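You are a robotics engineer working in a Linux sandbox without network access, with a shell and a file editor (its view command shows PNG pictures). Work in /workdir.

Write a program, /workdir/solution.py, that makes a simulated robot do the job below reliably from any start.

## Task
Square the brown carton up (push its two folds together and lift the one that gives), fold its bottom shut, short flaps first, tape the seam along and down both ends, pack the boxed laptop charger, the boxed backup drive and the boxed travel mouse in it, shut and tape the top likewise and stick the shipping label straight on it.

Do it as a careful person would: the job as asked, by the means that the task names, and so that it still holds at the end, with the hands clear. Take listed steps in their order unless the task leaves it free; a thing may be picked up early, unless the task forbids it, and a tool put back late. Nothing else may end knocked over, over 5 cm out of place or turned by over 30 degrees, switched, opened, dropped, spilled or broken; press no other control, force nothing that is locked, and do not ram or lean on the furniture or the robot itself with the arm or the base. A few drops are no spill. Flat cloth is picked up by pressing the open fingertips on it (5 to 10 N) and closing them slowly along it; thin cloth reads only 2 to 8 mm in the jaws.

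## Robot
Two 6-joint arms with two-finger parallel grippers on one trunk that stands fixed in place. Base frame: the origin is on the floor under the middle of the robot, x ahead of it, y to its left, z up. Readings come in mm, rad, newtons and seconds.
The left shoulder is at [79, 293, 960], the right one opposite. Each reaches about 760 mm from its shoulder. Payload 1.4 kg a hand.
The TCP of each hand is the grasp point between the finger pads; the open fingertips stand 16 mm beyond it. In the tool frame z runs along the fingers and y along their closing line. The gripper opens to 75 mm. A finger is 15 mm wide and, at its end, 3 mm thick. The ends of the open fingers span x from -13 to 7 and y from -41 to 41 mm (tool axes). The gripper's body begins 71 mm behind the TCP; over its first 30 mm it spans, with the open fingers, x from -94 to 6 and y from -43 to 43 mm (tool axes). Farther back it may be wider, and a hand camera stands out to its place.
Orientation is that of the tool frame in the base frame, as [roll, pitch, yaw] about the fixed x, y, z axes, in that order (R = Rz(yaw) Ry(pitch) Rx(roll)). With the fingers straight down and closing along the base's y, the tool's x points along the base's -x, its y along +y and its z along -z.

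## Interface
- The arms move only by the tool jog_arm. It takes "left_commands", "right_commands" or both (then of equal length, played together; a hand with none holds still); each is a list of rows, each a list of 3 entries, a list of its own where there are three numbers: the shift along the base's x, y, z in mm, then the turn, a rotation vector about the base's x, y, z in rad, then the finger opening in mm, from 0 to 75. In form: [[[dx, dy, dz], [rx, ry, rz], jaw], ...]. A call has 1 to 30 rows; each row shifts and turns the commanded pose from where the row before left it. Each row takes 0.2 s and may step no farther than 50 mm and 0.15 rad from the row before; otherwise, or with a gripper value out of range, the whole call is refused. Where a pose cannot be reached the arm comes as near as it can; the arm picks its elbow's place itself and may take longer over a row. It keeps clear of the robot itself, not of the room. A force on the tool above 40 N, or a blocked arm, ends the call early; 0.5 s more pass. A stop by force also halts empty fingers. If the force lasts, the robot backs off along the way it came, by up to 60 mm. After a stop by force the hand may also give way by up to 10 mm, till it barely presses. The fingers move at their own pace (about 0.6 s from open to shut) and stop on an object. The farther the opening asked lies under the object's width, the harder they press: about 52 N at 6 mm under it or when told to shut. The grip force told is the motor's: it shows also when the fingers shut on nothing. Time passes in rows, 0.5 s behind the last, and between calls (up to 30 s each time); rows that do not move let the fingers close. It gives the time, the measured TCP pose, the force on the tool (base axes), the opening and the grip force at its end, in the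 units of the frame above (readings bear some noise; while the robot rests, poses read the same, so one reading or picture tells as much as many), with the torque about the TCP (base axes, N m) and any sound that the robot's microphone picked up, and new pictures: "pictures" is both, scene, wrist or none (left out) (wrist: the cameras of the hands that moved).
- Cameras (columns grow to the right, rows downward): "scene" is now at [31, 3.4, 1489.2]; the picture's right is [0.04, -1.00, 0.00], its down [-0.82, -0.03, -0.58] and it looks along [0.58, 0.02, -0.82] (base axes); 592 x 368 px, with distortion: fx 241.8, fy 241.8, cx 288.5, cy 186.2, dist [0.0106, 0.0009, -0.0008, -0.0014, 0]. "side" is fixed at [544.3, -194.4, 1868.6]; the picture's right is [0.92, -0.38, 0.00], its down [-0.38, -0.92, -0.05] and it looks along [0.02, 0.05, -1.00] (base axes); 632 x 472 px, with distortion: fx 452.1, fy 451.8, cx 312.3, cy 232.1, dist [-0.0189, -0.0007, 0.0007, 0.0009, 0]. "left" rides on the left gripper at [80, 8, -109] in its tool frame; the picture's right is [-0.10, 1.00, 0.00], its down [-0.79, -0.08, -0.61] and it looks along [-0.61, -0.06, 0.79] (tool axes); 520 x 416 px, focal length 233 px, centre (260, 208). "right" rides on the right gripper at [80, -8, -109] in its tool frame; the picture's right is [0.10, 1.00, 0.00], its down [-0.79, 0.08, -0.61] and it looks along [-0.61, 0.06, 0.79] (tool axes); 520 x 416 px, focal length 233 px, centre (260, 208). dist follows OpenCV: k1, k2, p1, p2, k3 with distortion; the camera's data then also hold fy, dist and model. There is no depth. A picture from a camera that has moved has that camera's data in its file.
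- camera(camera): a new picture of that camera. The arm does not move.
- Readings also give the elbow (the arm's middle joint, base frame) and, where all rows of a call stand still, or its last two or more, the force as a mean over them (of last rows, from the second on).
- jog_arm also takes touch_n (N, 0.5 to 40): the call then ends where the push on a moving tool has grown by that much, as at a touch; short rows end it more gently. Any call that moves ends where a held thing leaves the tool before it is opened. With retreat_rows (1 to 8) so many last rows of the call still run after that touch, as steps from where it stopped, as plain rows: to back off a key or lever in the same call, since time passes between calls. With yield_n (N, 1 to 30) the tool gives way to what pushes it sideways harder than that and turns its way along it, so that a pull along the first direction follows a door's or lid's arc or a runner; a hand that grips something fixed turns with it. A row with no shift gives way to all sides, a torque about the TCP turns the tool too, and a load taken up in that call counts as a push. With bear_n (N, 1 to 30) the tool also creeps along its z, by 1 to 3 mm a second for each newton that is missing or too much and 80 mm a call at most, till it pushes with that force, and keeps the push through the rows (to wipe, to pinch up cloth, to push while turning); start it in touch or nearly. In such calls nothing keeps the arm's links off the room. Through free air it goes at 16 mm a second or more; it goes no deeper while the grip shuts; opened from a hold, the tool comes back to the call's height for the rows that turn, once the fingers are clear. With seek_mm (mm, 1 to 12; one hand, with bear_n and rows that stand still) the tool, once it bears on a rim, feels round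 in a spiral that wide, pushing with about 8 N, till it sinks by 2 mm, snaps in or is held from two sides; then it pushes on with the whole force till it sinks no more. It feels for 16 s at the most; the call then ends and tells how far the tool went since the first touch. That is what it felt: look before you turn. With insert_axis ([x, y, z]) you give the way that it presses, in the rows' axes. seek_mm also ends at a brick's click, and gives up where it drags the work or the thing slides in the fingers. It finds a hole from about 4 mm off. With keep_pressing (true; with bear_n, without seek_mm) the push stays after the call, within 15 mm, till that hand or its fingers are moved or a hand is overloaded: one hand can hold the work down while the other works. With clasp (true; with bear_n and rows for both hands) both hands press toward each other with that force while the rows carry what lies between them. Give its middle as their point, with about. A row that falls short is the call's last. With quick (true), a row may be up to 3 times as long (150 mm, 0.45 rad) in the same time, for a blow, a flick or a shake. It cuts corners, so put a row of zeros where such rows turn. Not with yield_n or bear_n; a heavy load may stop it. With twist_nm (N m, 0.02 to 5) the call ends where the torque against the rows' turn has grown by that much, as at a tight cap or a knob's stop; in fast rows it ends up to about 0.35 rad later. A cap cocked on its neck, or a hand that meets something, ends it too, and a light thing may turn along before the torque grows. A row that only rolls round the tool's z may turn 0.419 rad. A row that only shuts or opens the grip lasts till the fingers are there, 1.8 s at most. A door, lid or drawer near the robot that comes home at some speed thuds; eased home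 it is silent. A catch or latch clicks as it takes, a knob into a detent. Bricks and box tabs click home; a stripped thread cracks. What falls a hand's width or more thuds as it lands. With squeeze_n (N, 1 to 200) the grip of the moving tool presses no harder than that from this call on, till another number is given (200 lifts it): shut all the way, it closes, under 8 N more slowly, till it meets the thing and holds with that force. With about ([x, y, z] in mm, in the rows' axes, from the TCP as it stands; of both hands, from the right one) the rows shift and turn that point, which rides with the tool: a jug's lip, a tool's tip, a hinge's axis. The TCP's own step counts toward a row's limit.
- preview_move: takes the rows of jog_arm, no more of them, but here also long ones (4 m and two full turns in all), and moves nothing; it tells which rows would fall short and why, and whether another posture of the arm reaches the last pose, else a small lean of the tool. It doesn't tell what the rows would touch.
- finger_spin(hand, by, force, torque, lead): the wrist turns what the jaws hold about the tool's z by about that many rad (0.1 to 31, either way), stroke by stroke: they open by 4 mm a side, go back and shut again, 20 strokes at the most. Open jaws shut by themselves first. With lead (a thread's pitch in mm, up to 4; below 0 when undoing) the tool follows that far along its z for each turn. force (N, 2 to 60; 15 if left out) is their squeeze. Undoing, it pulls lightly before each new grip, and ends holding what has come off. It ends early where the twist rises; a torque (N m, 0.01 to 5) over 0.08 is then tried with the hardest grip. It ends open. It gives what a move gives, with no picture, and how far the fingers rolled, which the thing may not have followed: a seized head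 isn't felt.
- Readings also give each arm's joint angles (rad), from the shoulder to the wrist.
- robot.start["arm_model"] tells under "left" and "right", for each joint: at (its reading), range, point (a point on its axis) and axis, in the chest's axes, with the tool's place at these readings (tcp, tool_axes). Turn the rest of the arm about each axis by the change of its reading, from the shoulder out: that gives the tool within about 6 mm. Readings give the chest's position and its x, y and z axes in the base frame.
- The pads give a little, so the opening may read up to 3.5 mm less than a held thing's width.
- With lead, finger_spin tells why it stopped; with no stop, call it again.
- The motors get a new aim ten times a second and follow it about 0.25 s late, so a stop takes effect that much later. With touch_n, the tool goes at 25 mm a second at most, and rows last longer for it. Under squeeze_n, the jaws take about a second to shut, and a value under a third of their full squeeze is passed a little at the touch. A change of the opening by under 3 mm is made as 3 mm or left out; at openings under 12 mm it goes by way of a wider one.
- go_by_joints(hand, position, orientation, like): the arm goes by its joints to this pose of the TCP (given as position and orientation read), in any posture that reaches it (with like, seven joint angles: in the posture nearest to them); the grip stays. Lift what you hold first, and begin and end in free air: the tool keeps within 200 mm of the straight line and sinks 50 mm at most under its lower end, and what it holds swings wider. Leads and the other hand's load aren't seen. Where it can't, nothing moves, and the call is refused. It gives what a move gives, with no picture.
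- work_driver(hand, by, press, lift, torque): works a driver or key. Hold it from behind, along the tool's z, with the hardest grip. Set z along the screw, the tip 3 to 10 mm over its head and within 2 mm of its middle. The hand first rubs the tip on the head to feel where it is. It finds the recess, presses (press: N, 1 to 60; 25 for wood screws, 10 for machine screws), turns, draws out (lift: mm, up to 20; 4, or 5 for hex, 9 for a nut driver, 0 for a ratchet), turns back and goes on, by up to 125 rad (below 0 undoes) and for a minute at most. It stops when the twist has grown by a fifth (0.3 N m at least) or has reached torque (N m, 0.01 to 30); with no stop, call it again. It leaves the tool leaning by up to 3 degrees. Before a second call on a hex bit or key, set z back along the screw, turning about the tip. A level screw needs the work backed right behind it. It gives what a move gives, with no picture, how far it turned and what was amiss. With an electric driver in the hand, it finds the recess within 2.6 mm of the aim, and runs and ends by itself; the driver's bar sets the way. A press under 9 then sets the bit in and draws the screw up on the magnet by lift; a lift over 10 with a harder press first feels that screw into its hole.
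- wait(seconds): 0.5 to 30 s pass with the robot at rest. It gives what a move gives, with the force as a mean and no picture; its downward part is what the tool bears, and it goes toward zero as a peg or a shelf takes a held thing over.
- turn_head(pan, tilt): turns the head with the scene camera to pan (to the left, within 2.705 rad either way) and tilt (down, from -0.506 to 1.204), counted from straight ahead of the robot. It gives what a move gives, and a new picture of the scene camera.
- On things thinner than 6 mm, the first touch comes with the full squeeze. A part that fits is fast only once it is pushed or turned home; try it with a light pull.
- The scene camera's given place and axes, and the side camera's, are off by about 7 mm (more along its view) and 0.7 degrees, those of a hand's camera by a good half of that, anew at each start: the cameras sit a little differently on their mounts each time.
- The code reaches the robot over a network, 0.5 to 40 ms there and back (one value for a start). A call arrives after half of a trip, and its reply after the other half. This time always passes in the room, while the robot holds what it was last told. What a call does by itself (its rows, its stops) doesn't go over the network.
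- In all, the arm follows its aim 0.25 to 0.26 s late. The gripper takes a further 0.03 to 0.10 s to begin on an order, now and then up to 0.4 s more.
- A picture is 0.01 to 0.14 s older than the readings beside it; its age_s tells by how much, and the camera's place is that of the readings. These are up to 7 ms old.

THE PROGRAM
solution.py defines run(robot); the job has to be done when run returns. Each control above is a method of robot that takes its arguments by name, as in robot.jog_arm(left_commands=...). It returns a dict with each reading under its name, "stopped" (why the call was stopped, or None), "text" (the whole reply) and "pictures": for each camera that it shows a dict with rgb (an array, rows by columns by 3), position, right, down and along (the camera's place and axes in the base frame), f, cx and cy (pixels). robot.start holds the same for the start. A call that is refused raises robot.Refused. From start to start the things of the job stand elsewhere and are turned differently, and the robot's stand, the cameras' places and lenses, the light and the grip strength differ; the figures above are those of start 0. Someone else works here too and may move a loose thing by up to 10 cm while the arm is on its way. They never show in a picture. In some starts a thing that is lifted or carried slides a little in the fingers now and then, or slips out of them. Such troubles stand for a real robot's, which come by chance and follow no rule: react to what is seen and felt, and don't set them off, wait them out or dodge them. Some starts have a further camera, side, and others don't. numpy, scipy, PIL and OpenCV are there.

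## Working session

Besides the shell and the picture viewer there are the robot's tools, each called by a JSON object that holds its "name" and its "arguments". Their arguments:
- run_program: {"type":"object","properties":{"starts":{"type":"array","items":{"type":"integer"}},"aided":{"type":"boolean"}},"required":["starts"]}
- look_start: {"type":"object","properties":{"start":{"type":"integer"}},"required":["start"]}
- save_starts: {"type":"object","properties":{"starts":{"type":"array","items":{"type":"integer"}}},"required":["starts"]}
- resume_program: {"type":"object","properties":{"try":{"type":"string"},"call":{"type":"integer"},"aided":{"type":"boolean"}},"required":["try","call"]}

Start 0 reads:
time: 0.0
left_position: [359.8, 167.5, 956.8]
left_orientation: [3.136, 0.01, 3.133]
left_contact_force: [-0.4, -0.5, 0.0]
left_ft_torque: [0.02, 0.05, 0.0]
left_finger_gap: 75.0
left_gripper_force: 0.0
left_joint angles: [0.372, 0.367, 0.0, 1.48, 1.286, 1.58, 0.363]
left_elbow: [167.0, 258.1, 1207.1]
right_position: [296.3, -153.7, 977.5]
right_orientation: [3.133, 0.002, -3.13]
right_contact_force: [1.2, 0.2, -0.1]
right_ft_torque: [-0.01, -0.01, 0.01]
right_finger_gap: 75.0
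right_gripper_force: 0.0
right_joint angles: [0.478, 0.164, 0.0, 1.658, 1.316, 1.564, 0.468]
right_elbow: [116.1, -271.1, 1219.7]
chest position: [0.1, -0.1, 959.9]
chest axes: [[1.0, -0.0002, 0.0], [0.0002, 1.0, 0.0], [0.0, 0.0, 1.0]]
head pan, tilt: [0.044, 0.956]
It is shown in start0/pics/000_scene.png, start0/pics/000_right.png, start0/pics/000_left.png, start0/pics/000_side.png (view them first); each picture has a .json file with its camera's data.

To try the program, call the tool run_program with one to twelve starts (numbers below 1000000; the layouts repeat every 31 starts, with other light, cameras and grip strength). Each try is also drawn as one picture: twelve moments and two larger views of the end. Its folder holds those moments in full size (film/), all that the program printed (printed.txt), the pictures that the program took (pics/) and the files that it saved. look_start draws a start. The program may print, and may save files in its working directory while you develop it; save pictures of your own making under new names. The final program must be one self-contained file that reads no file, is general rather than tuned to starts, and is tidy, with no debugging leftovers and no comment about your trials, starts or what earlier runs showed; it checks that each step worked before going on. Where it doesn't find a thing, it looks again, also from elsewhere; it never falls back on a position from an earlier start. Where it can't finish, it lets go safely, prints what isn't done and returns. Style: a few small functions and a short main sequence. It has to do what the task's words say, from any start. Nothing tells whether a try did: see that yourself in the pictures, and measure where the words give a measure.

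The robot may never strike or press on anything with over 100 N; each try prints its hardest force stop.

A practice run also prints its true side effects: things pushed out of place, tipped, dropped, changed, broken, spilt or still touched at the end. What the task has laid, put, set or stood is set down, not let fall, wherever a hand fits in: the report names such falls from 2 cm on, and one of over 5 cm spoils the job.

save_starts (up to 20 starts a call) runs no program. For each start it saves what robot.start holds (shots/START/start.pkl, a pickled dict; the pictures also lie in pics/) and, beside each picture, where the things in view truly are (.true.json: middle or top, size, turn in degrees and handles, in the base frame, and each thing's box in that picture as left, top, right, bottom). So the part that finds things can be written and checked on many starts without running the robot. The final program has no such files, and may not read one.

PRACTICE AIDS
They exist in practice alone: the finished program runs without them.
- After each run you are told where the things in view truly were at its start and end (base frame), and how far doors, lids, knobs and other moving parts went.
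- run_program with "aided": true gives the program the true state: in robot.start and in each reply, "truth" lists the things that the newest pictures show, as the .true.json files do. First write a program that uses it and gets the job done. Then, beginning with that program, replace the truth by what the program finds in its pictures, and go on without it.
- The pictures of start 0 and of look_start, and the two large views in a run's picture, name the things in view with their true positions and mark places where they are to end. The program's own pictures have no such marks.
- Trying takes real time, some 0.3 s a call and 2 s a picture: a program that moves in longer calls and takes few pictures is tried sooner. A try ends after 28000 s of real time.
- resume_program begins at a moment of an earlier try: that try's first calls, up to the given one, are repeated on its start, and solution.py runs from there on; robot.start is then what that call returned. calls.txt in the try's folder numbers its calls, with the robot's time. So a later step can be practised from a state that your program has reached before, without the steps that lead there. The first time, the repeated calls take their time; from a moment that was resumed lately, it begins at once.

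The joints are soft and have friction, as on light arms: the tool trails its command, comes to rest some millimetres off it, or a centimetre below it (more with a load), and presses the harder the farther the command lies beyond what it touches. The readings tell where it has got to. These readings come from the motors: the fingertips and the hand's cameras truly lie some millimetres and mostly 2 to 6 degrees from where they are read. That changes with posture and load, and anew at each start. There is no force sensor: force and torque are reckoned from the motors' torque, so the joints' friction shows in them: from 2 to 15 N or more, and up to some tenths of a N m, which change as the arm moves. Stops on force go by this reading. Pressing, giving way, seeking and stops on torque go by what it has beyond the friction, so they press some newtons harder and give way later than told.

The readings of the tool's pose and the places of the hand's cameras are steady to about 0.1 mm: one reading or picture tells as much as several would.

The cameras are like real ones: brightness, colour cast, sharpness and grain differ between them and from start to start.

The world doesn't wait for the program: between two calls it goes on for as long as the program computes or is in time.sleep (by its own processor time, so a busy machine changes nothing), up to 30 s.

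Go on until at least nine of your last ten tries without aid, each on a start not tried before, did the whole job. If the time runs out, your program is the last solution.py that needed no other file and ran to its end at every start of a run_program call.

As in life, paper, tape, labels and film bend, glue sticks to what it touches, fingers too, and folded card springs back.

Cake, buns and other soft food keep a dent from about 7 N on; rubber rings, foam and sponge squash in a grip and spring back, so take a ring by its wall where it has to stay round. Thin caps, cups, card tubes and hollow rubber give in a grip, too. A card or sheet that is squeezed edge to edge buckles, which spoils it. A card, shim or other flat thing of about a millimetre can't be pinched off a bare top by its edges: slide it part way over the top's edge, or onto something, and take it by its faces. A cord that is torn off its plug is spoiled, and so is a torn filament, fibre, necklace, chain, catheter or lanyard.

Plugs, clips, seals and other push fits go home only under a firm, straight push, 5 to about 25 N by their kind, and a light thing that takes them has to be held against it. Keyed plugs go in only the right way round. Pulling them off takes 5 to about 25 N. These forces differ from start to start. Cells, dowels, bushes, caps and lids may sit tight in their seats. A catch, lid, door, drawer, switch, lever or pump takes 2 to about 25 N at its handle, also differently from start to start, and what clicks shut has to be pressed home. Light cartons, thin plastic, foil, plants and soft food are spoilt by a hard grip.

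```bash
cd /workdir; ls -laR . | head -50; cat start0/pics/*.json; nproc; free -g; python3 -V; pip list 2>/dev/null
```

```text
.:
total 16
drwxr-xr-x  4 agent agent 4096 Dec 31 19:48 .
drwxr-xr-x 22 root  root  4096 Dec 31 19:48 ..
drwxr-xr-x  2 agent agent 4096 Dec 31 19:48 pics
drwxr-xr-x  3 agent agent 4096 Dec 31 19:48 start0

./pics:
total 8
drwxr-xr-x 2 agent agent 4096 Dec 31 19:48 .
drwxr-xr-x 4 agent agent 4096 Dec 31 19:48 ..

./start0:
total 12
drwxr-xr-x 3 agent agent 4096 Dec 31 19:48 .
drwxr-xr-x 4 agent agent 4096 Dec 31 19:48 ..
drwxr-xr-x 2 agent agent 4096 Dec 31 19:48 pics

./start0/pics:
total 1400
drwxr-xr-x 2 agent agent   4096 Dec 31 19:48 .
drwxr-xr-x 3 agent agent   4096 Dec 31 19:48 ..
-rw-r--r-- 1 agent agent    197 Jan  1  1970 000_left.json
-rw-r--r-- 1 agent agent 326185 Jan  1  1970 000_left.png
-rw-r--r-- 1 agent agent    193 Jan  1  1970 000_right.json
-rw-r--r-- 1 agent agent 330851 Jan  1  1970 000_right.png
-rw-r--r-- 1 agent agent    270 Jan  1  1970 000_scene.json
-rw-r--r-- 1 agent agent 349328 Jan  1  1970 000_scene.png
-rw-r--r-- 1 agent agent    274 Jan  1  1970 000_side.json
-rw-r--r-- 1 agent agent 394449 Jan  1  1970 000_side.png
{"position": [279.3, 175.5, 1065.5], "right": [0.1067, 0.9943, 0.0057], "down": [0.7791, -0.0871, 0.6208], "along": [0.6178, -0.0617, -0.7839], "f": 233.3, "cx": 260.0, "cy": 208.0, "age_s": 0.044}{"position": [216.4, -164.2, 1086.4], "right": [-0.1086, 0.994, 0.0081], "down": [0.7849, 0.0807, 0.6144], "along": [0.61, 0.0731, -0.789], "f": 233.3, "cx": 260.0, "cy": 208.0, "age_s": 0.029}{"position": [31.0, 3.4, 1489.2], "right": [0.0428, -0.9991, 0.0], "down": [-0.816, -0.0349, -0.577], "along": [0.5765, 0.0247, -0.8167], "f": 241.8, "cx": 288.5, "cy": 186.2, "fy": 241.8, "dist": [0.0106, 0.0009, -0.0008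, -0.0014, 0], "model": "radial", "age_s": 0.033}{"position": [544.3, -194.4, 1868.6], "right": [0.9245, -0.3813, 0.0], "down": [-0.3807, -0.9231, -0.0541], "along": [0.0206, 0.05, -0.9985], "f": 452.1, "cx": 312.3, "cy": 232.1, "fy": 451.8, "dist": [-0.0189, -0.0007, 0.0007, 0.0009, 0], "model": "radial", "age_s": 0.036}2
               total        used        free      shared  buff/cache   available
Mem:               3           0           3           0           0           3
Swap:              0           0           0
Python 3.13.15
```

View /workdir/start0/pics/000_scene.png

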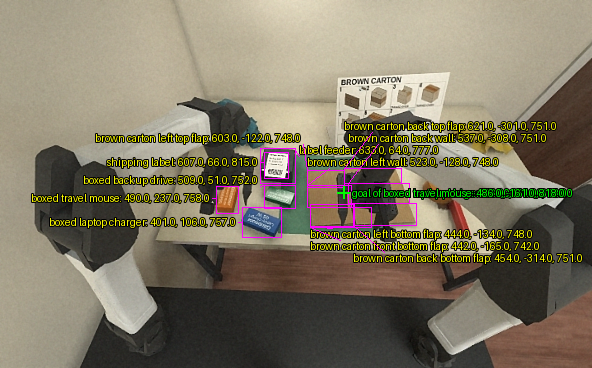

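View /workdir/start0/pics/000_side.png

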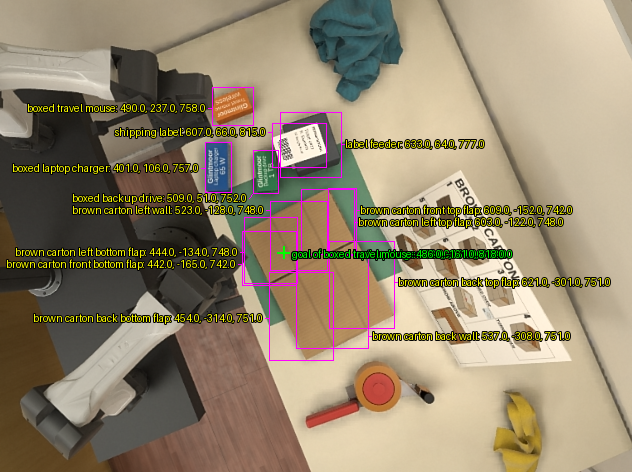

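View /workdir/start0/pics/000_left.png

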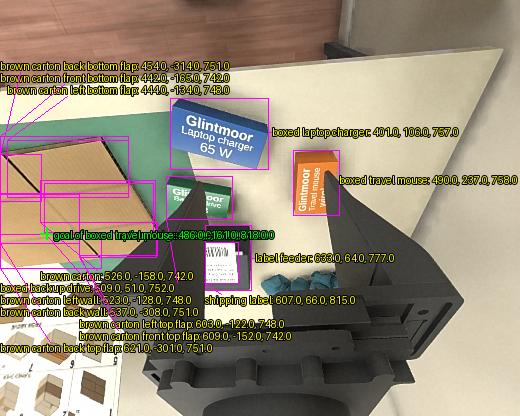

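View /workdir/start0/pics/000_right.png

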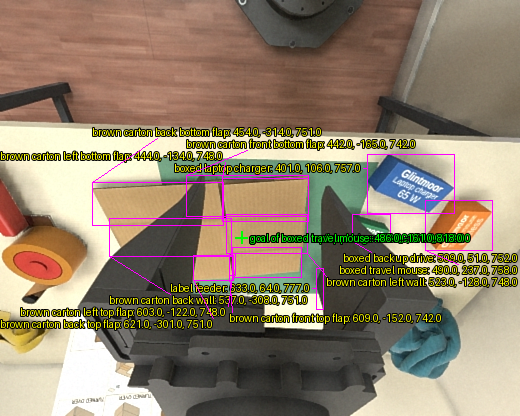

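{"name": "save_starts", "arguments": {"starts": [0,1,2,3,4,5,6,7,8,9,10,11,12,13,14,15]}}

```text
shots/0: start.pkl, pics/000_scene.true.json, pics/000_right.true.json, pics/000_left.true.json, pics/000_side.true.json
shots/1: start.pkl, pics/000_scene.true.json, pics/000_right.true.json, pics/000_left.true.json, pics/000_side.true.json
shots/2: start.pkl, pics/000_scene.true.json, pics/000_right.true.json, pics/000_left.true.json, pics/000_side.true.json
shots/3: start.pkl, pics/000_scene.true.json, pics/000_right.true.json, pics/000_left.true.json, pics/000_side.true.json
shots/4: start.pkl, pics/000_scene.true.json, pics/000_right.true.json, pics/000_left.true.json, pics/000_side.true.json
shots/5: start.pkl, pics/000_scene.true.json, pics/000_right.true.json, pics/000_left.true.json, pics/000_side.true.json
shots/6: start.pkl, pics/000_scene.true.json, pics/000_right.true.json, pics/000_left.true.json, pics/000_side.true.json
shots/7: start.pkl, pics/000_scene.true.json, pics/000_right.true.json, pics/000_left.true.json, pics/000_side.true.json
shots/8: start.pkl, pics/000_scene.true.json, pics/000_right.true.json, pics/000_left.true.json, pics/000_side.true.json
shots/9: start.pkl, pics/000_scene.true.json, pics/000_right.true.json, pics/000_left.true.json, pics/000_side.true.json
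shots/10: start.pkl, pics/000_scene.true.json, pics/000_right.true.json, pics/000_left.true.json, pics/000_side.true.json
shots/11: start.pkl, pics/000_scene.true.json, pics/000_right.true.json, pics/000_left.true.json, pics/000_side.true.json
shots/12: start.pkl, pics/000_scene.true.json, pics/000_right.true.json, pics/000_left.true.json, pics/000_side.true.json
shots/13: start.pkl, pics/000_scene.true.json, pics/000_right.true.json, pics/000_left.true.json, pics/000_side.true.json
shots/14: start.pkl, pics/000_scene.true.json, pics/000_right.true.json, pics/000_left.true.json, pics/000_side.true.json
shots/15: start.pkl, pics/000_scene.true.json, pics/000_right.true.json, pics/000_left.true.json, pics/000_side.true.json
```

{"name": "save_starts", "arguments": {"starts": [16,17,18,19,20,21,22,23,24,25,26,27,28,29,30]}}

```text
shots/16: start.pkl, pics/000_scene.true.json, pics/000_right.true.json, pics/000_left.true.json, pics/000_side.true.json
shots/17: start.pkl, pics/000_scene.true.json, pics/000_right.true.json, pics/000_left.true.json, pics/000_side.true.json
shots/18: start.pkl, pics/000_scene.true.json, pics/000_right.true.json, pics/000_left.true.json, pics/000_side.true.json
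shots/19: start.pkl, pics/000_scene.true.json, pics/000_right.true.json, pics/000_left.true.json, pics/000_side.true.json
shots/20: start.pkl, pics/000_scene.true.json, pics/000_right.true.json, pics/000_left.true.json, pics/000_side.true.json
shots/21: start.pkl, pics/000_scene.true.json, pics/000_right.true.json, pics/000_left.true.json, pics/000_side.true.json
shots/22: start.pkl, pics/000_scene.true.json, pics/000_right.true.json, pics/000_left.true.json, pics/000_side.true.json
shots/23: start.pkl, pics/000_scene.true.json, pics/000_right.true.json, pics/000_left.true.json, pics/000_side.true.json
shots/24: start.pkl, pics/000_scene.true.json, pics/000_right.true.json, pics/000_left.true.json, pics/000_side.true.json
shots/25: start.pkl, pics/000_scene.true.json, pics/000_right.true.json, pics/000_left.true.json, pics/000_side.true.json
shots/26: start.pkl, pics/000_scene.true.json, pics/000_right.true.json, pics/000_left.true.json, pics/000_side.true.json
shots/27: start.pkl, pics/000_scene.true.json, pics/000_right.true.json, pics/000_left.true.json, pics/000_side.true.json
shots/28: start.pkl, pics/000_scene.true.json, pics/000_right.true.json, pics/000_left.true.json, pics/000_side.true.json
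shots/29: start.pkl, pics/000_scene.true.json, pics/000_right.true.json, pics/000_left.true.json, pics/000_side.true.json
shots/30: start.pkl, pics/000_scene.true.json, pics/000_right.true.json, pics/000_left.true.json, pics/000_side.true.json
```

```bash
cd /workdir; ls -R shots/0; cat shots/0/pics/000_side.true.json; echo; python3 -c "
import pickle
s=pickle.load(open('shots/0/start.pkl','rb'))
for k,v in s.items():
    if k=='pictures':
        for n,p in v.items(): print(n,{a:(b.shape if a=='rgb' else b) for a,b in p.items()})
    else: print(k,':',v)
"
```

```text
shots/0:
pics
start.pkl

shots/0/pics:
000_left.json
000_left.png
000_left.true.json
000_right.json
000_right.png
000_right.true.json
000_scene.json
000_scene.png
000_scene.true.json
000_side.json
000_side.png
000_side.true.json
{"time_s": 0.0, "things": [{"name": "brown carton", "centre": [526.0, -158.0, 742.0], "size": [210.0, 91.0, 4.0], "yaw": -86.0, "tilt": 0, "foot_top_z": [740.0, 743.0]}, {"name": "boxed laptop charger", "centre": [401.0, 106.0, 757.0], "size": [120.0, 55.0, 34.0], "yaw": 69.0, "tilt": 0, "foot_top_z": [740.0, 774.0], "box": [205, 142, 231, 192]}, {"name": "brown carton inside", "top": [486.0, -161.0, 818.0], "size": [198.0, 138.0], "yaw": -86.0}, {"name": "boxed backup drive", "centre": [509.0, 51.0, 752.0], "size": [100.0, 52.0, 24.0], "yaw": 73.0, "tilt": 0, "foot_top_z": [740.0, 764.0], "box": [253, 150, 278, 193]}, {"name": "boxed travel mouse", "centre": [490.0, 237.0, 758.0], "size": [95.0, 56.0, 36.0], "yaw": 179.0, "tilt": 0, "foot_top_z": [740.0, 776.0], "box": [212, 87, 253, 125]}, {"name": "shipping label", "centre": [607.0, 66.0, 815.0], "size": [76.0, 114.0, 0.0], "yaw": -94.0, "tilt": 0, "foot_top_z": [814.0, 816.0], "box": [272, 123, 326, 167]}, {"name": "brown carton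 left bottom flap", "centre": [444.0, -134.0, 748.0], "handles": [[416.0, -160.0, 749.0]], "moves": "turns", "axis": [0.08, -1.0, 0.03], "pivot": [482.0, -131.0, 748.0], "now": 0.0, "shut_open": [90.0, 0.0], "box": [244, 217, 297, 283]}, {"name": "brown carton front bottom flap", "centre": [442.0, -165.0, 742.0], "handles": [[410.0, -133.0, 742.0]], "moves": "turns", "axis": [-0.08, 1.0, 0.0], "pivot": [480.0, -162.0, 742.0], "now": 0.0, "shut_open": [90.0, 0.0], "box": [242, 231, 296, 285]}, {"name": "brown carton back bottom flap", "centre": [454.0, -314.0, 751.0], "handles": [[427.0, -350.0, 751.0]], "moves": "turns", "axis": [0.08, -1.0, 0.0], "pivot": [492.0, -311.0, 751.0], "now": 0.0, "shut_open": [90.0, 0.0], "box": [269, 272, 333, 360]}, {"name": "brown carton left wall", "centre": [523.0, -128.0, 748.0], "moves": "turns", "axis": [-1.0, -0.08, 0.0], "pivot": [529.0, -203.0, 749.0], "now": 2.0, "shut_open": [90.0, 0.0], "box": [270, 201, 327, 270]}, {"name": "label feeder", "centre": [633.0, 64.0, 777.0], "size": [120.0, 118.0, 75.0], "yaw": -94.0, "tilt": 0, "foot_top_z": [740.0, 815.0], "box": [280, 112, 341, 177]}, {"name": "brown carton back wall", "centre": [537.0, -308.0, 751.0], "moves": "turns", "axis": [-1.0, -0.08, 0.0], "pivot": [545.0, -412.0, 749.0], "now": 178.0, "shut_open": [90.0, 0.0], "box": [296, 254, 368, 348]}, {"name": "brown carton left top flap", "centre": [603.0, -122.0, 748.0], "handles": [[633.0, -120.0, 748.0]], "moves": "turns", "axis": [-0.08, 1.0, -0.03], "pivot": [565.0, -125.0, 748.0], "now": 0.0, "shut_open": [90.0, 0.0], "box": [301, 189, 354, 254]}, {"name": "brown carton front top flap", "centre": [609.0, -152.0, 742.0], "handles": [[639.0, -149.0, 742.0]], "moves": "turns", "axis": [0.08, -1.0, 0.0], "pivot": [571.0, -155.0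, 742.0], "now": 0.0, "shut_open": [90.0, 0.0], "box": [328, 188, 356, 255]}, {"name": "brown carton back top flap", "centre": [621.0, -301.0, 751.0], "handles": [[650.0, -299.0, 751.0]], "moves": "turns", "axis": [-0.08, 1.0, 0.0], "pivot": [583.0, -304.0, 751.0], "now": 0.0, "shut_open": [90.0, 0.0], "box": [329, 241, 394, 328]}]}
stopped : None
text : time: 0.0
left_position: [359.8, 167.5, 956.8]
left_orientation: [3.136, 0.01, 3.133]
left_contact_force: [-0.4, -0.5, 0.0]
left_ft_torque: [0.02, 0.05, 0.0]
left_finger_gap: 75.0
left_gripper_force: 0.0
left_joint angles: [0.372, 0.367, 0.0, 1.48, 1.286, 1.58, 0.363]
left_elbow: [167.0, 258.1, 1207.1]
right_position: [296.3, -153.7, 977.5]
right_orientation: [3.133, 0.002, -3.13]
right_contact_force: [1.2, 0.2, -0.1]
right_ft_torque: [-0.01, -0.01, 0.01]
right_finger_gap: 75.0
right_gripper_force: 0.0
right_joint angles: [0.478, 0.164, 0.0, 1.658, 1.316, 1.564, 0.468]
right_elbow: [116.1, -271.1, 1219.7]
chest position: [0.1, -0.1, 959.9]
chest axes: [[1.0, -0.0002, 0.0], [0.0002, 1.0, 0.0], [0.0, 0.0, 1.0]]
head pan, tilt: [0.044, 0.956]
time : 0.0
left_position : [359.8, 167.5, 956.8]
left_orientation : [3.136, 0.01, 3.133]
left_contact_force : [-0.4, -0.5, 0.0]
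left_ft_torque : [0.02, 0.05, 0.0]
left_finger_gap : 75.0
left_gripper_force : 0.0
left_joint angles : [0.372, 0.367, 0.0, 1.48, 1.286, 1.58, 0.363]
left_elbow : [167.0, 258.1, 1207.1]
right_position : [296.3, -153.7, 977.5]
right_orientation : [3.133, 0.002, -3.13]
right_contact_force : [1.2, 0.2, -0.1]
right_ft_torque : [-0.01, -0.01, 0.01]
right_finger_gap : 75.0
right_gripper_force : 0.0
right_joint angles : [0.478, 0.164, 0.0, 1.658, 1.316, 1.564, 0.468]
right_elbow : [116.1, -271.1, 1219.7]
chest position : [0.1, -0.1, 959.9]
chest axes : [[1.0, -0.0002, 0.0], [0.0002, 1.0, 0.0], [0.0, 0.0, 1.0]]
head pan, tilt : [0.044, 0.956]
scene {'position': array([  31. ,    3.4, 1489.2]), 'right': array([ 0.0428, -0.9991,  0.    ]), 'down': array([-0.816 , -0.0349, -0.577 ]), 'along': array([ 0.5765,  0.0247, -0.8167]), 'f': 241.8, 'cx': 288.5, 'cy': 186.2, 'fy': 241.8, 'dist': array([ 0.0106,  0.0009, -0.0008, -0.0014,  0.    ]), 'model': 'radial', 'age_s': 0.033, 'rgb': (368, 592, 3)}
right {'position': array([ 216.4, -164.2, 1086.4]), 'right': array([-0.1086,  0.994 ,  0.0081]), 'down': array([0.7849, 0.0807, 0.6144]), 'along': array([ 0.61  ,  0.0731, -0.789 ]), 'f': 233.3, 'cx': 260.0, 'cy': 208.0, 'age_s': 0.029, 'rgb': (416, 520, 3)}
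left {'position': array([ 279.3,  175.5, 1065.5]), 'right': array([0.1067, 0.9943, 0.0057]), 'down': array([ 0.7791, -0.0871,  0.6208]), 'along': array([ 0.6178, -0.0617, -0.7839]), 'f': 233.3, 'cx': 260.0, 'cy': 208.0, 'age_s': 0.044, 'rgb': (416, 520, 3)}
side {'position': array([ 544.3, -194.4, 1868.6]), 'right': array([ 0.9245, -0.3813,  0.    ]), 'down': array([-0.3807, -0.9231, -0.0541]), 'along': array([ 0.0206,  0.05  , -0.9985]), 'f': 452.1, 'cx': 312.3, 'cy': 232.1, 'fy': 451.8, 'dist': array([-0.0189, -0.0007,  0.0007,  0.0009,  0.    ]), 'model': 'radial', 'age_s': 0.036, 'rgb': (472, 632, 3)}
arm_model : {'left': {'at': [0.37228, 0.36582, 0.00017, 1.48074, 1.28648, 1.57935, 0.3632], 'range': [[-2.58309, 3.01942], [-1.53589, 2.05949], [0.0, 0.0], [0.03491, 3.05433], [-1.53589, 1.53589], [0.03491, 3.10669], [-2.05949, 2.05949]], 'point': [[60.0, 300.0, -40.9], [78.6, 292.7, 0.0], [78.6, 292.7, 0.0], [166.6, 258.3, 246.5], [401.4, 166.6, 237.5], [438.8, 152.1, 163.9], [402.4, 166.6, 128.2]], 'axis': [[0.0, 0.0, -1.0], [0.3638, 0.9315, 0.0], [0.0, 0.0, 0.0], [0.3638, 0.9315, 0.0], [0.3638, 0.9315, 0.0], [0.9315, -0.3637, 0.0085], [-0.011, -0.0049, 0.9999]], 'slides': [False, False, False, False, False, False, False], 'tcp': [359.9, 167.7, -3.3], 'tool_axes': [[-0.9999, 0.0091, -0.011], [0.009, 0.9999, 0.005], [0.011, 0.0049, -0.9999]]}, 'right': {'at': [0.47892, 0.16319, 0.0, 1.65771, 1.31511, 1.56364, 0.4674], 'range': [[-2.58309, 3.01942], [-1.53589, 2.05949], [0.0, 0.0], [0.03491, 3.05433], [-1.53589, 1.53589], [0.03491, 3.10669], [-2.05949, 2.05949]], 'point': [[60.0, -300.0, -40.9], [77.7, -290.8, 0.0], [77.7, -290.8, 0.0], [115.8, -271.0, 260.5], [339.7, -154.7, 258.0], [375.1, -136.4, 184.2], [340.1, -154.3, 148.7]], 'axis': [[0.0, 0.0, 1.0], [-0.4609, 0.8875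, 0.0], [0.0, 0.0, 0.0], [-0.4609, 0.8875, 0.0], [-0.4609, 0.8875, 0.0], [-0.8874, -0.4609, -0.0055], [0.0016, 0.0089, -1.0]], 'slides': [False, False, False, False, False, False, False], 'tcp': [296.3, -153.6, 17.6], 'tool_axes': [[-0.9999, -0.0116, -0.0017], [-0.0117, 0.9999, 0.0089], [0.0016, 0.0089, -1.0]]}}
```

```bash
cd /workdir; mkdir -p v tools; cat > tools/mont.py <<'E'
import sys,cv2,numpy as np
def mont(ims,cols,out,scale=1,labels=None):
    ims=[cv2.resize(i,None,fx=scale,fy=scale,interpolation=cv2.INTER_CUBIC if scale>1 else cv2.INTER_AREA) for i in ims]
    h=max(i.shape[0] for i in ims);w=max(i.shape[1] for i in ims)
    rows=(len(ims)+cols-1)//cols
    M=np.zeros((rows*h,cols*w,3),np.uint8)
    for k,i in enumerate(ims):
        M[k//cols*h:k//cols*h+i.shape[0],k%cols*w:k%cols*w+i.shape[1]]=i
        if labels: cv2.putText(M,str(labels[k]),(k%cols*w+3,k//cols*h+14),0,0.5,(0,255,255),1,cv2.LINE_AA)
    cv2.imwrite(out,M)
if __name__=='__main__':
    out=sys.argv[1];cols=int(sys.argv[2]);sc=float(sys.argv[3])
    fs=sys.argv[4:]
    mont([cv2.imread(f) for f in fs],cols,out,sc,[f.replace('/pics','').replace('.png','')[-22:] for f in fs])
E
python3 tools/mont.py v/a.png 3 1 shots/{0,1,2,3,4,5,6,7,8,9,10,11}/pics/000_scene.png
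python3 tools/mont.py v/b.png 1 2.5 shots/0/pics/000_side.png
python3 - <<'E'
import json,glob,pickle,os
for s in range(31):
    T={}
    for f in glob.glob(f'shots/{s}/pics/*.true.json'):
        for t in json.load(open(f))['things']: T[t['name']]=t
    st=pickle.load(open(f'shots/{s}/start.pkl','rb'))
    print(s,list(st['pictures']),st['chest position'], st['pictures']['scene']['rgb'].shape)
    for n,t in T.items():
        if 'size' in t: print('    ',n,t.get('centre',t.get('top')),t['size'],t['yaw'])
    if s>5: break
E
```

```text
0 ['scene', 'right', 'left', 'side'] [0.1, -0.1, 959.9] (368, 592, 3)
     brown carton [526.0, -158.0, 742.0] [210.0, 91.0, 4.0] -86.0
     boxed laptop charger [401.0, 106.0, 757.0] [120.0, 55.0, 34.0] 69.0
     brown carton inside [486.0, -161.0, 818.0] [198.0, 138.0] -86.0
     boxed backup drive [509.0, 51.0, 752.0] [100.0, 52.0, 24.0] 73.0
     boxed travel mouse [490.0, 237.0, 758.0] [95.0, 56.0, 36.0] 179.0
     shipping label [607.0, 66.0, 815.0] [76.0, 114.0, 0.0] -94.0
     label feeder [633.0, 64.0, 777.0] [120.0, 118.0, 75.0] -94.0
1 ['scene', 'right', 'left', 'side'] [0.0, 0.0, 959.8] (368, 592, 3)
     brown carton [450.0, -115.0, 742.0] [210.0, 91.0, 4.0] -90.0
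     boxed laptop charger [350.0, 186.0, 757.0] [120.0, 55.0, 34.0] 62.0
     brown carton inside [410.0, -115.0, 818.0] [198.0, 138.0] -90.0
     boxed backup drive [489.0, 132.0, 752.0] [100.0, 52.0, 24.0] -122.0
     boxed travel mouse [402.0, 323.0, 758.0] [95.0, 56.0, 36.0] 32.0
     shipping label [614.0, 120.0, 815.0] [76.0, 114.0, 0.0] -90.0
     label feeder [640.0, 120.0, 777.0] [120.0, 118.0, 75.0] -90.0
2 ['scene', 'right', 'left', 'side'] [0.1, 0.0, 960.0] (368, 592, 3)
     brown carton [477.0, -145.0, 742.0] [210.0, 91.0, 4.0] -115.0
     boxed laptop charger [405.0, 26.0, 757.0] [120.0, 55.0, 34.0] 12.0
     brown carton inside [441.0, -128.0, 818.0] [198.0, 138.0] -115.0
     boxed backup drive [463.0, 131.0, 752.0] [100.0, 52.0, 24.0] 98.0
     boxed travel mouse [397.0, 286.0, 758.0] [95.0, 56.0, 36.0] -178.0
     shipping label [585.0, 103.0, 815.0] [76.0, 114.0, 0.0] -60.0
     label feeder [608.0, 116.0, 777.0] [120.0, 118.0, 75.0] -60.0
3 ['scene', 'right', 'left', 'side'] [-0.0, -0.1, 960.1] (368, 592, 3)
     brown carton [465.0, -90.0, 742.0] [210.0, 91.0, 4.0] -64.0
     boxed laptop charger [390.0, 225.0, 757.0] [120.0, 55.0, 34.0] -94.0
     brown carton inside [429.0, -108.0, 818.0] [198.0, 138.0] -64.0
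     boxed backup drive [496.0, 177.0, 752.0] [100.0, 52.0, 24.0] 17.0
     boxed travel mouse [379.0, 362.0, 758.0] [95.0, 56.0, 36.0] 103.0
     shipping label [614.0, 184.0, 815.0] [76.0, 114.0, 0.0] -84.0
     label feeder [639.0, 187.0, 777.0] [120.0, 118.0, 75.0] -84.0
4 ['scene', 'right', 'left', 'side'] [0.0, 0.2, 959.9] (368, 592, 3)
     brown carton [406.0, -187.0, 742.0] [210.0, 91.0, 4.0] -10.0
     boxed laptop charger [312.0, 122.0, 757.0] [120.0, 55.0, 34.0] -100.0
     brown carton inside [398.0, -226.0, 818.0] [198.0, 138.0] -10.0
     boxed backup drive [434.0, 49.0, 752.0] [100.0, 52.0, 24.0] 159.0
     boxed travel mouse [388.0, 264.0, 758.0] [95.0, 56.0, 36.0] 126.0
     shipping label [547.0, 96.0, 815.0] [76.0, 114.0, 0.0] -97.0
     label feeder [573.0, 93.0, 777.0] [120.0, 118.0, 75.0] -97.0
5 ['scene', 'right', 'left', 'side'] [0.1, 0.1, 959.9] (368, 592, 3)
     boxed laptop charger [348.0, 81.0, 757.0] [120.0, 55.0, 34.0] 114.0
     brown carton inside [457.0, -115.0, 818.0] [198.0, 138.0] -114.0
     boxed backup drive [493.0, 98.0, 752.0] [100.0, 52.0, 24.0] -91.0
     boxed travel mouse [414.0, 276.0, 758.0] [95.0, 56.0, 36.0] 77.0
     shipping label [592.0, 166.0, 815.0] [76.0, 114.0, 0.0] -99.0
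     label feeder [617.0, 163.0, 777.0] [120.0, 118.0, 75.0] -99.0
6 ['scene', 'right', 'left', 'side'] [-0.1, -0.0, 959.9] (368, 592, 3)
     brown carton [500.0, -93.0, 742.0] [210.0, 91.0, 4.0] -79.0
     boxed laptop charger [406.0, 197.0, 757.0] [120.0, 55.0, 34.0] 102.0
     brown carton inside [462.0, -101.0, 818.0] [198.0, 138.0] -79.0
     boxed backup drive [515.0, 175.0, 752.0] [100.0, 52.0, 24.0] 75.0
     boxed travel mouse [494.0, 335.0, 758.0] [95.0, 56.0, 36.0] -86.0
     shipping label [627.0, 175.0, 815.0] [76.0, 114.0, 0.0] -99.0
     label feeder [653.0, 172.0, 777.0] [120.0, 118.0, 75.0] -99.0
```

View /workdir/v/a.png

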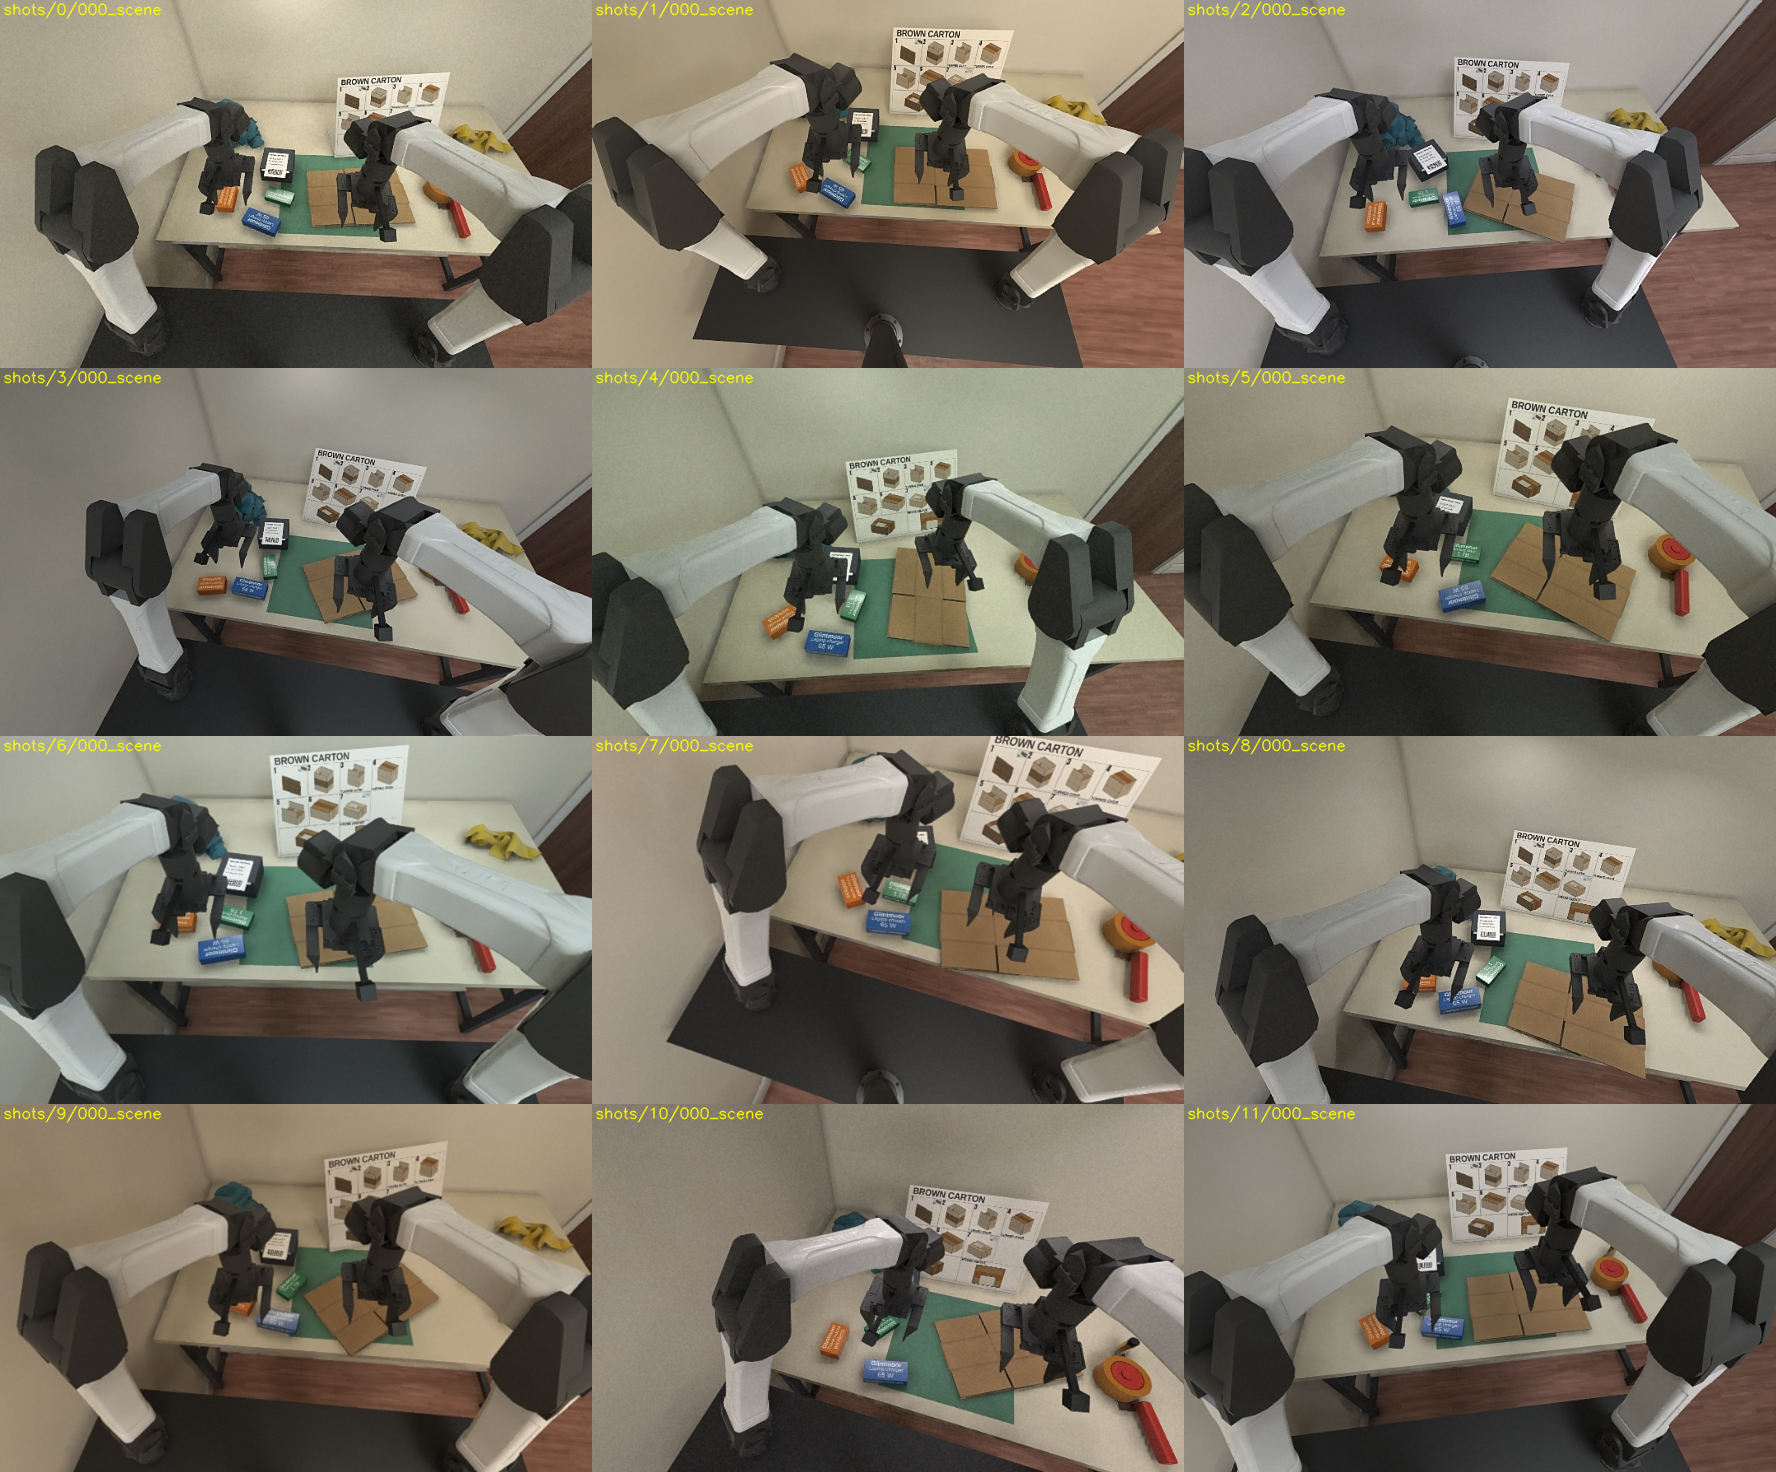

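View /workdir/v/b.png

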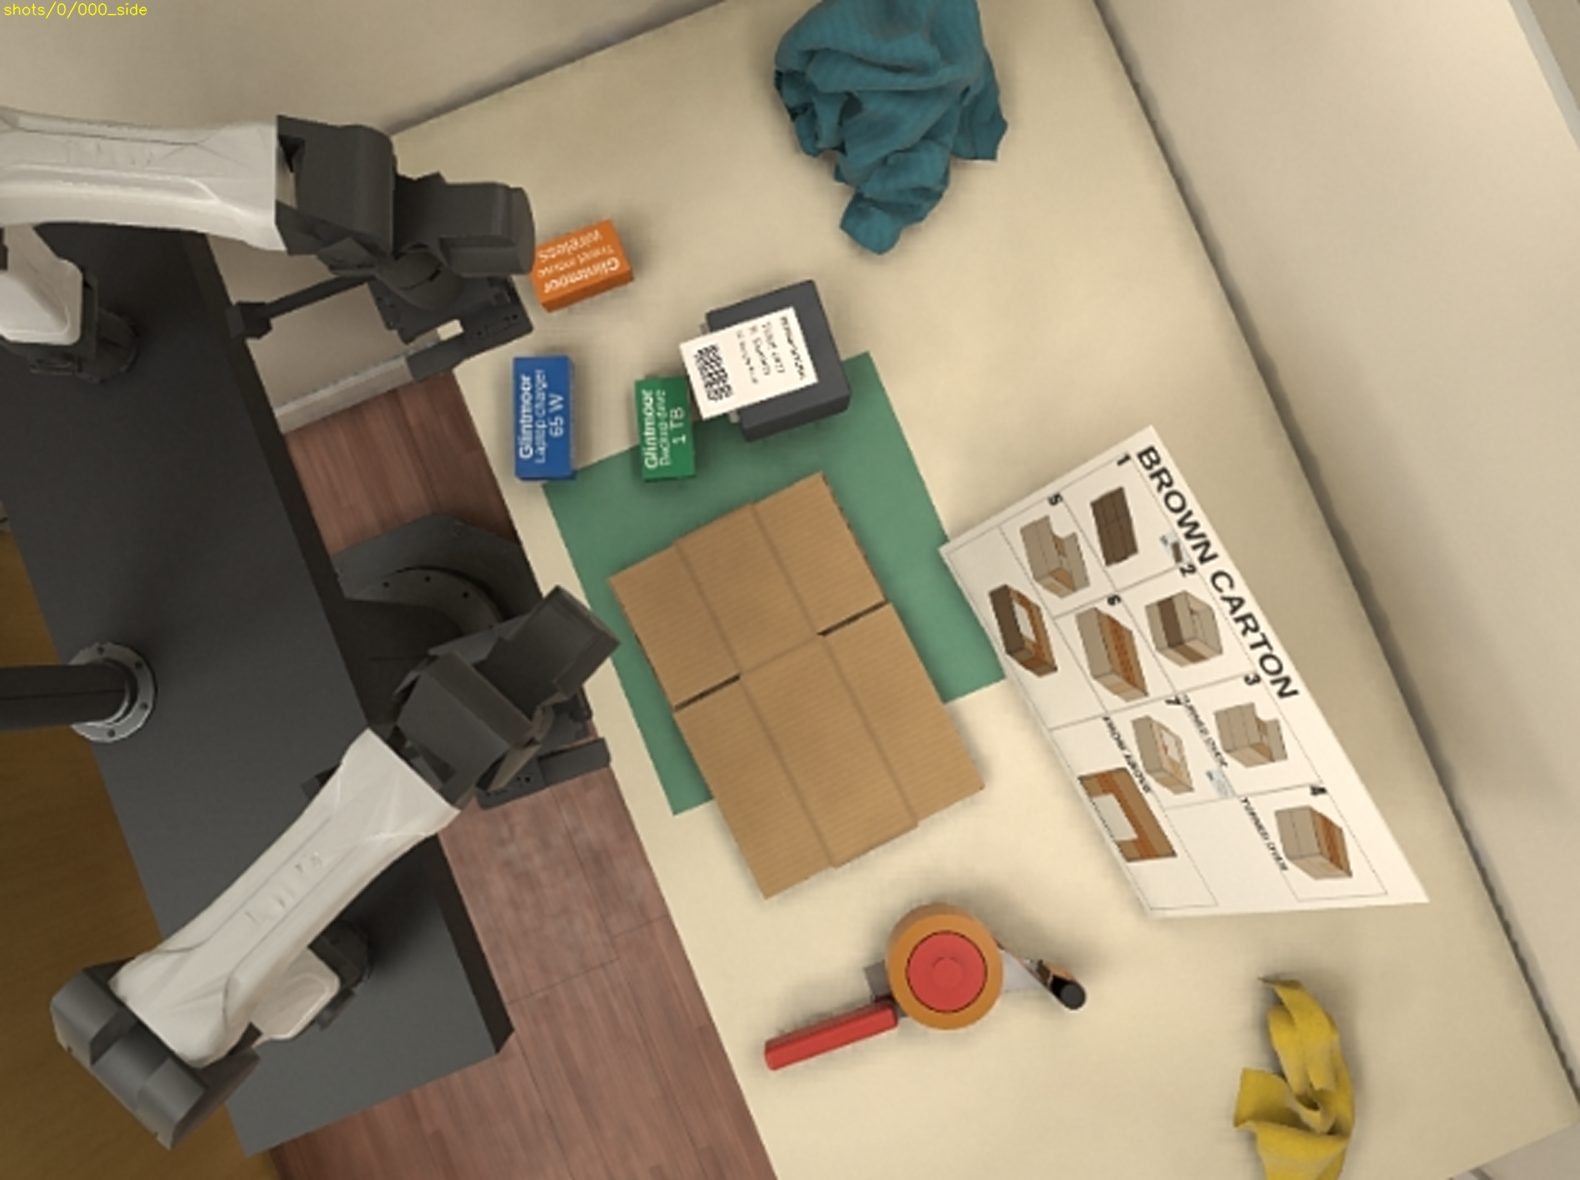

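```bash
cd /workdir; python3 - <<'E'
import json,glob,pickle,os
names=set()
for s in range(31):
    T={}
    for f in glob.glob(f'shots/{s}/pics/*.true.json'):
        for t in json.load(open(f))['things']: T[t['name']]=t
    names|=set(T)
    st=pickle.load(open(f'shots/{s}/start.pkl','rb'))
    def g(n):
        t=T.get(n)
        if not t: return '-'*14
        c=t.get('centre',t.get('top'))
        return '%4d %4d %4d'%(c[0],c[1],t['yaw'])
    sc=st['pictures']['scene']
    print('%2d'%s,'side' in st['pictures'],'|',' | '.join(g(n) for n in ['brown carton','boxed laptop charger','boxed backup drive','boxed travel mouse','label feeder']),'|',sc['f'],sc['position'], [ (n,t['centre'],t.get('yaw'),t.get('size')) for n,t in T.items() if 'tape' in n or 'gun' in n], T['boxed laptop charger']['foot_top_z'][0])
print(names)
E
python3 tools/mont.py v/a.png 3 1 shots/{12,13,14,15,16,17,18,19,20,21,22,23}/pics/000_scene.png
```

```text
 0 True |  526 -158  -86 |  401  106   69 |  509   51   73 |  490  237  179 |  633   64  -94 | 241.8 [  31.     3.4 1489.2] [] 740.0
 1 True |  450 -115  -90 |  350  186   62 |  489  132 -122 |  402  323   32 |  640  120  -90 | 227.6 [  20.3    4.5 1478.6] [] 740.0
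 2 True |  477 -145 -115 |  405   26   12 |  463  131   98 |  397  286 -178 |  608  116  -60 | 237.5 [  28.3   -5.8 1486.3] [] 740.0
 3 True |  465  -90  -64 |  390  225  -94 |  496  177   17 |  379  362  103 |  639  187  -84 | 232.6 [  32.4   13.9 1489.6] [] 740.0
 4 True |  406 -187  -10 |  312  122 -100 |  434   49  159 |  388  264  126 |  573   93  -97 | 255.7 [  35.4   -4.3 1494.8] [] 740.0
 5 True | -------------- |  348   81  114 |  493   98  -91 |  414  276   77 |  617  163  -99 | 286.1 [  26.2    9.7 1484.7] [] 740.0
 6 True |  500  -93  -79 |  406  197  102 |  515  175   75 |  494  335  -86 |  653  172  -99 | 302.0 [  27.6    1.8 1485.4] [] 740.0
 7 True |  408 -149  -79 |  348   95  -79 |  454   88  -91 |  418  230 -144 |  606   91  -72 | 286.9 [  16.2   18.8 1477.3] [] 740.0
 8 True | -------------- |  416  116  -70 |  539   38  152 |  456  250  -77 | -------------- | 271.5 [  38.6   15.5 1501.5] [] 740.0
 9 True |  480 -138  -53 |  412   84  -99 |  546   54  -34 |  464  217 -104 |  688  110  -94 | 280.2 [  29.2    6.7 1487.2] [] 740.0
10 True |  447 -160  -64 |  304   87  -78 |  443  138  143 |  356  258    0 |  588  116  -83 | 272.0 [  30.9   22.  1492.9] [] 740.0
11 True | -------------- |  429   26 -103 |  540   77  -45 |  443  225 -153 |  690   70  -90 | 276.6 [  30.4   -9.2 1489. ] [] 740.0
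12 True |  476 -158  -77 |  404  138  -96 |  529  126   94 |  494  333   24 |  689  140  -99 | 301.1 [  29.1   10.2 1487.8] [('red tape gun', [515.0, -484.0, 769.0], -5.0, [307.0, 125.0, 58.0])] 740.0
13 True | -------------- |  324   47  -87 |  408   85 -102 |  334  256 -113 |  560  123  -72 | 248.6 [  28.4   -6.1 1486.6] [] 740.0
14 True |  484 -190  -74 |  393   28   89 |  477  105  -92 |  433  233 -145 |  647  107  -52 | 287.4 [  28.5    6.3 1486.6] [] 740.0
15 True | -------------- |  398   52  169 |  531  102 -108 |  486  245   10 | -------------- | 296.9 [  27.6   -6.2 1485.7] [] 740.0
16 True |  500 -165  -90 |  402  156   21 |  477   59  171 |  457  268   39 |  690   70  -90 | 312.7 [2.8800e+01 1.4000e+00 1.4867e+03] [] 740.0
17 True | -------------- |  420   90  -90 |  534   77 -148 |  430  212 -159 | -------------- | 245.9 [  23.5  -14.3 1482.7] [] 740.0
18 True |  431 -255   -8 |  363   95   88 |  453  115 -113 |  447  262   77 |  604   87 -124 | 314.5 [  27.8   -3.5 1485.7] [('red tape gun', [495.0, -559.0, 769.0], 22.0, [307.0, 125.0, 58.0])] 740.0
19 True |  423 -173  -24 |  358   92  -99 |  479  106   70 |  395  256 -124 |  598   68  -91 | 293.5 [  26.6    2.6 1484.4] [] 740.0
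20 True |  447  -81  -96 |  343  148  -44 |  468  143 -111 |  393  283 -171 | -------------- | 236.7 [  25.2   17.6 1485.1] [] 740.0
21 True |  500 -165  -90 |  398   80  154 |  543  112  -67 |  430  260   65 | -------------- | 282.9 [  28.9    3.8 1486.9] [] 740.0
22 True | -------------- |  501   95 -127 |  570   31   54 |  585  184  -29 |  658  -63 -135 | 292.5 [  27.     4.9 1485. ] [] 740.0
23 True |  533 -122  -98 |  407   65   35 |  534  134  -80 |  432  230  150 |  690   70  -90 | 305.3 [  27.4   12.  1486.2] [] 740.0
24 True | -------------- |  419  189  -89 |  520   74  -35 |  464  325  -55 |  672  159  -90 | 237.8 [  30.1   10.  1488.8] [] 740.0
25 True | -------------- |  453   49   -1 |  630   90  -29 |  487  214 -118 | -------------- | 245.6 [  28.6  -10.5 1487.3] [] 740.0
26 True |  518 -107  -97 |  401  109    5 |  542  112  -84 |  488  261   66 |  665   65  -94 | 303.2 [  28.8    2.5 1486.6] [] 740.0
27 True | -------------- |  439   90   80 |  536  127   74 |  435  234  -76 |  685   91  -94 | 248.2 [ 3.250e+01 -6.000e-01  1.491e+03] [] 740.0
28 True |  450 -103    5 |  358  155   96 |  485  177   33 |  436  341  125 |  630  190  -77 | 242.2 [  22.6   20.6 1483.4] [] 740.0
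29 True |  525 -211  -75 |  437  112   98 |  543   65 -122 |  469  271  -34 |  697   63  -80 | 227.9 [  29.6    7.  1487.9] [] 740.0
30 True |  448 -223  -86 |  352   30 -112 |  470  136 -105 |  419  272   74 |  584   92  -92 | 297.3 [  26.3    3.2 1484.2] [('red tape gun', [534.0, -522.0, 769.0], -17.0, [307.0, 125.0, 58.0])] 740.0
{'brown carton left bottom flap', 'brown carton back bottom flap', 'boxed backup drive', 'shipping label', 'brown carton inside', 'boxed travel mouse', 'label feeder', 'brown carton left wall', 'carton leaflet', 'brown carton left top flap', 'brown carton front bottom flap', 'brown carton back wall', 'brown carton back top flap', 'red tape gun', 'brown carton', 'brown carton right bottom flap', 'brown carton front top flap', 'boxed laptop charger'}
```

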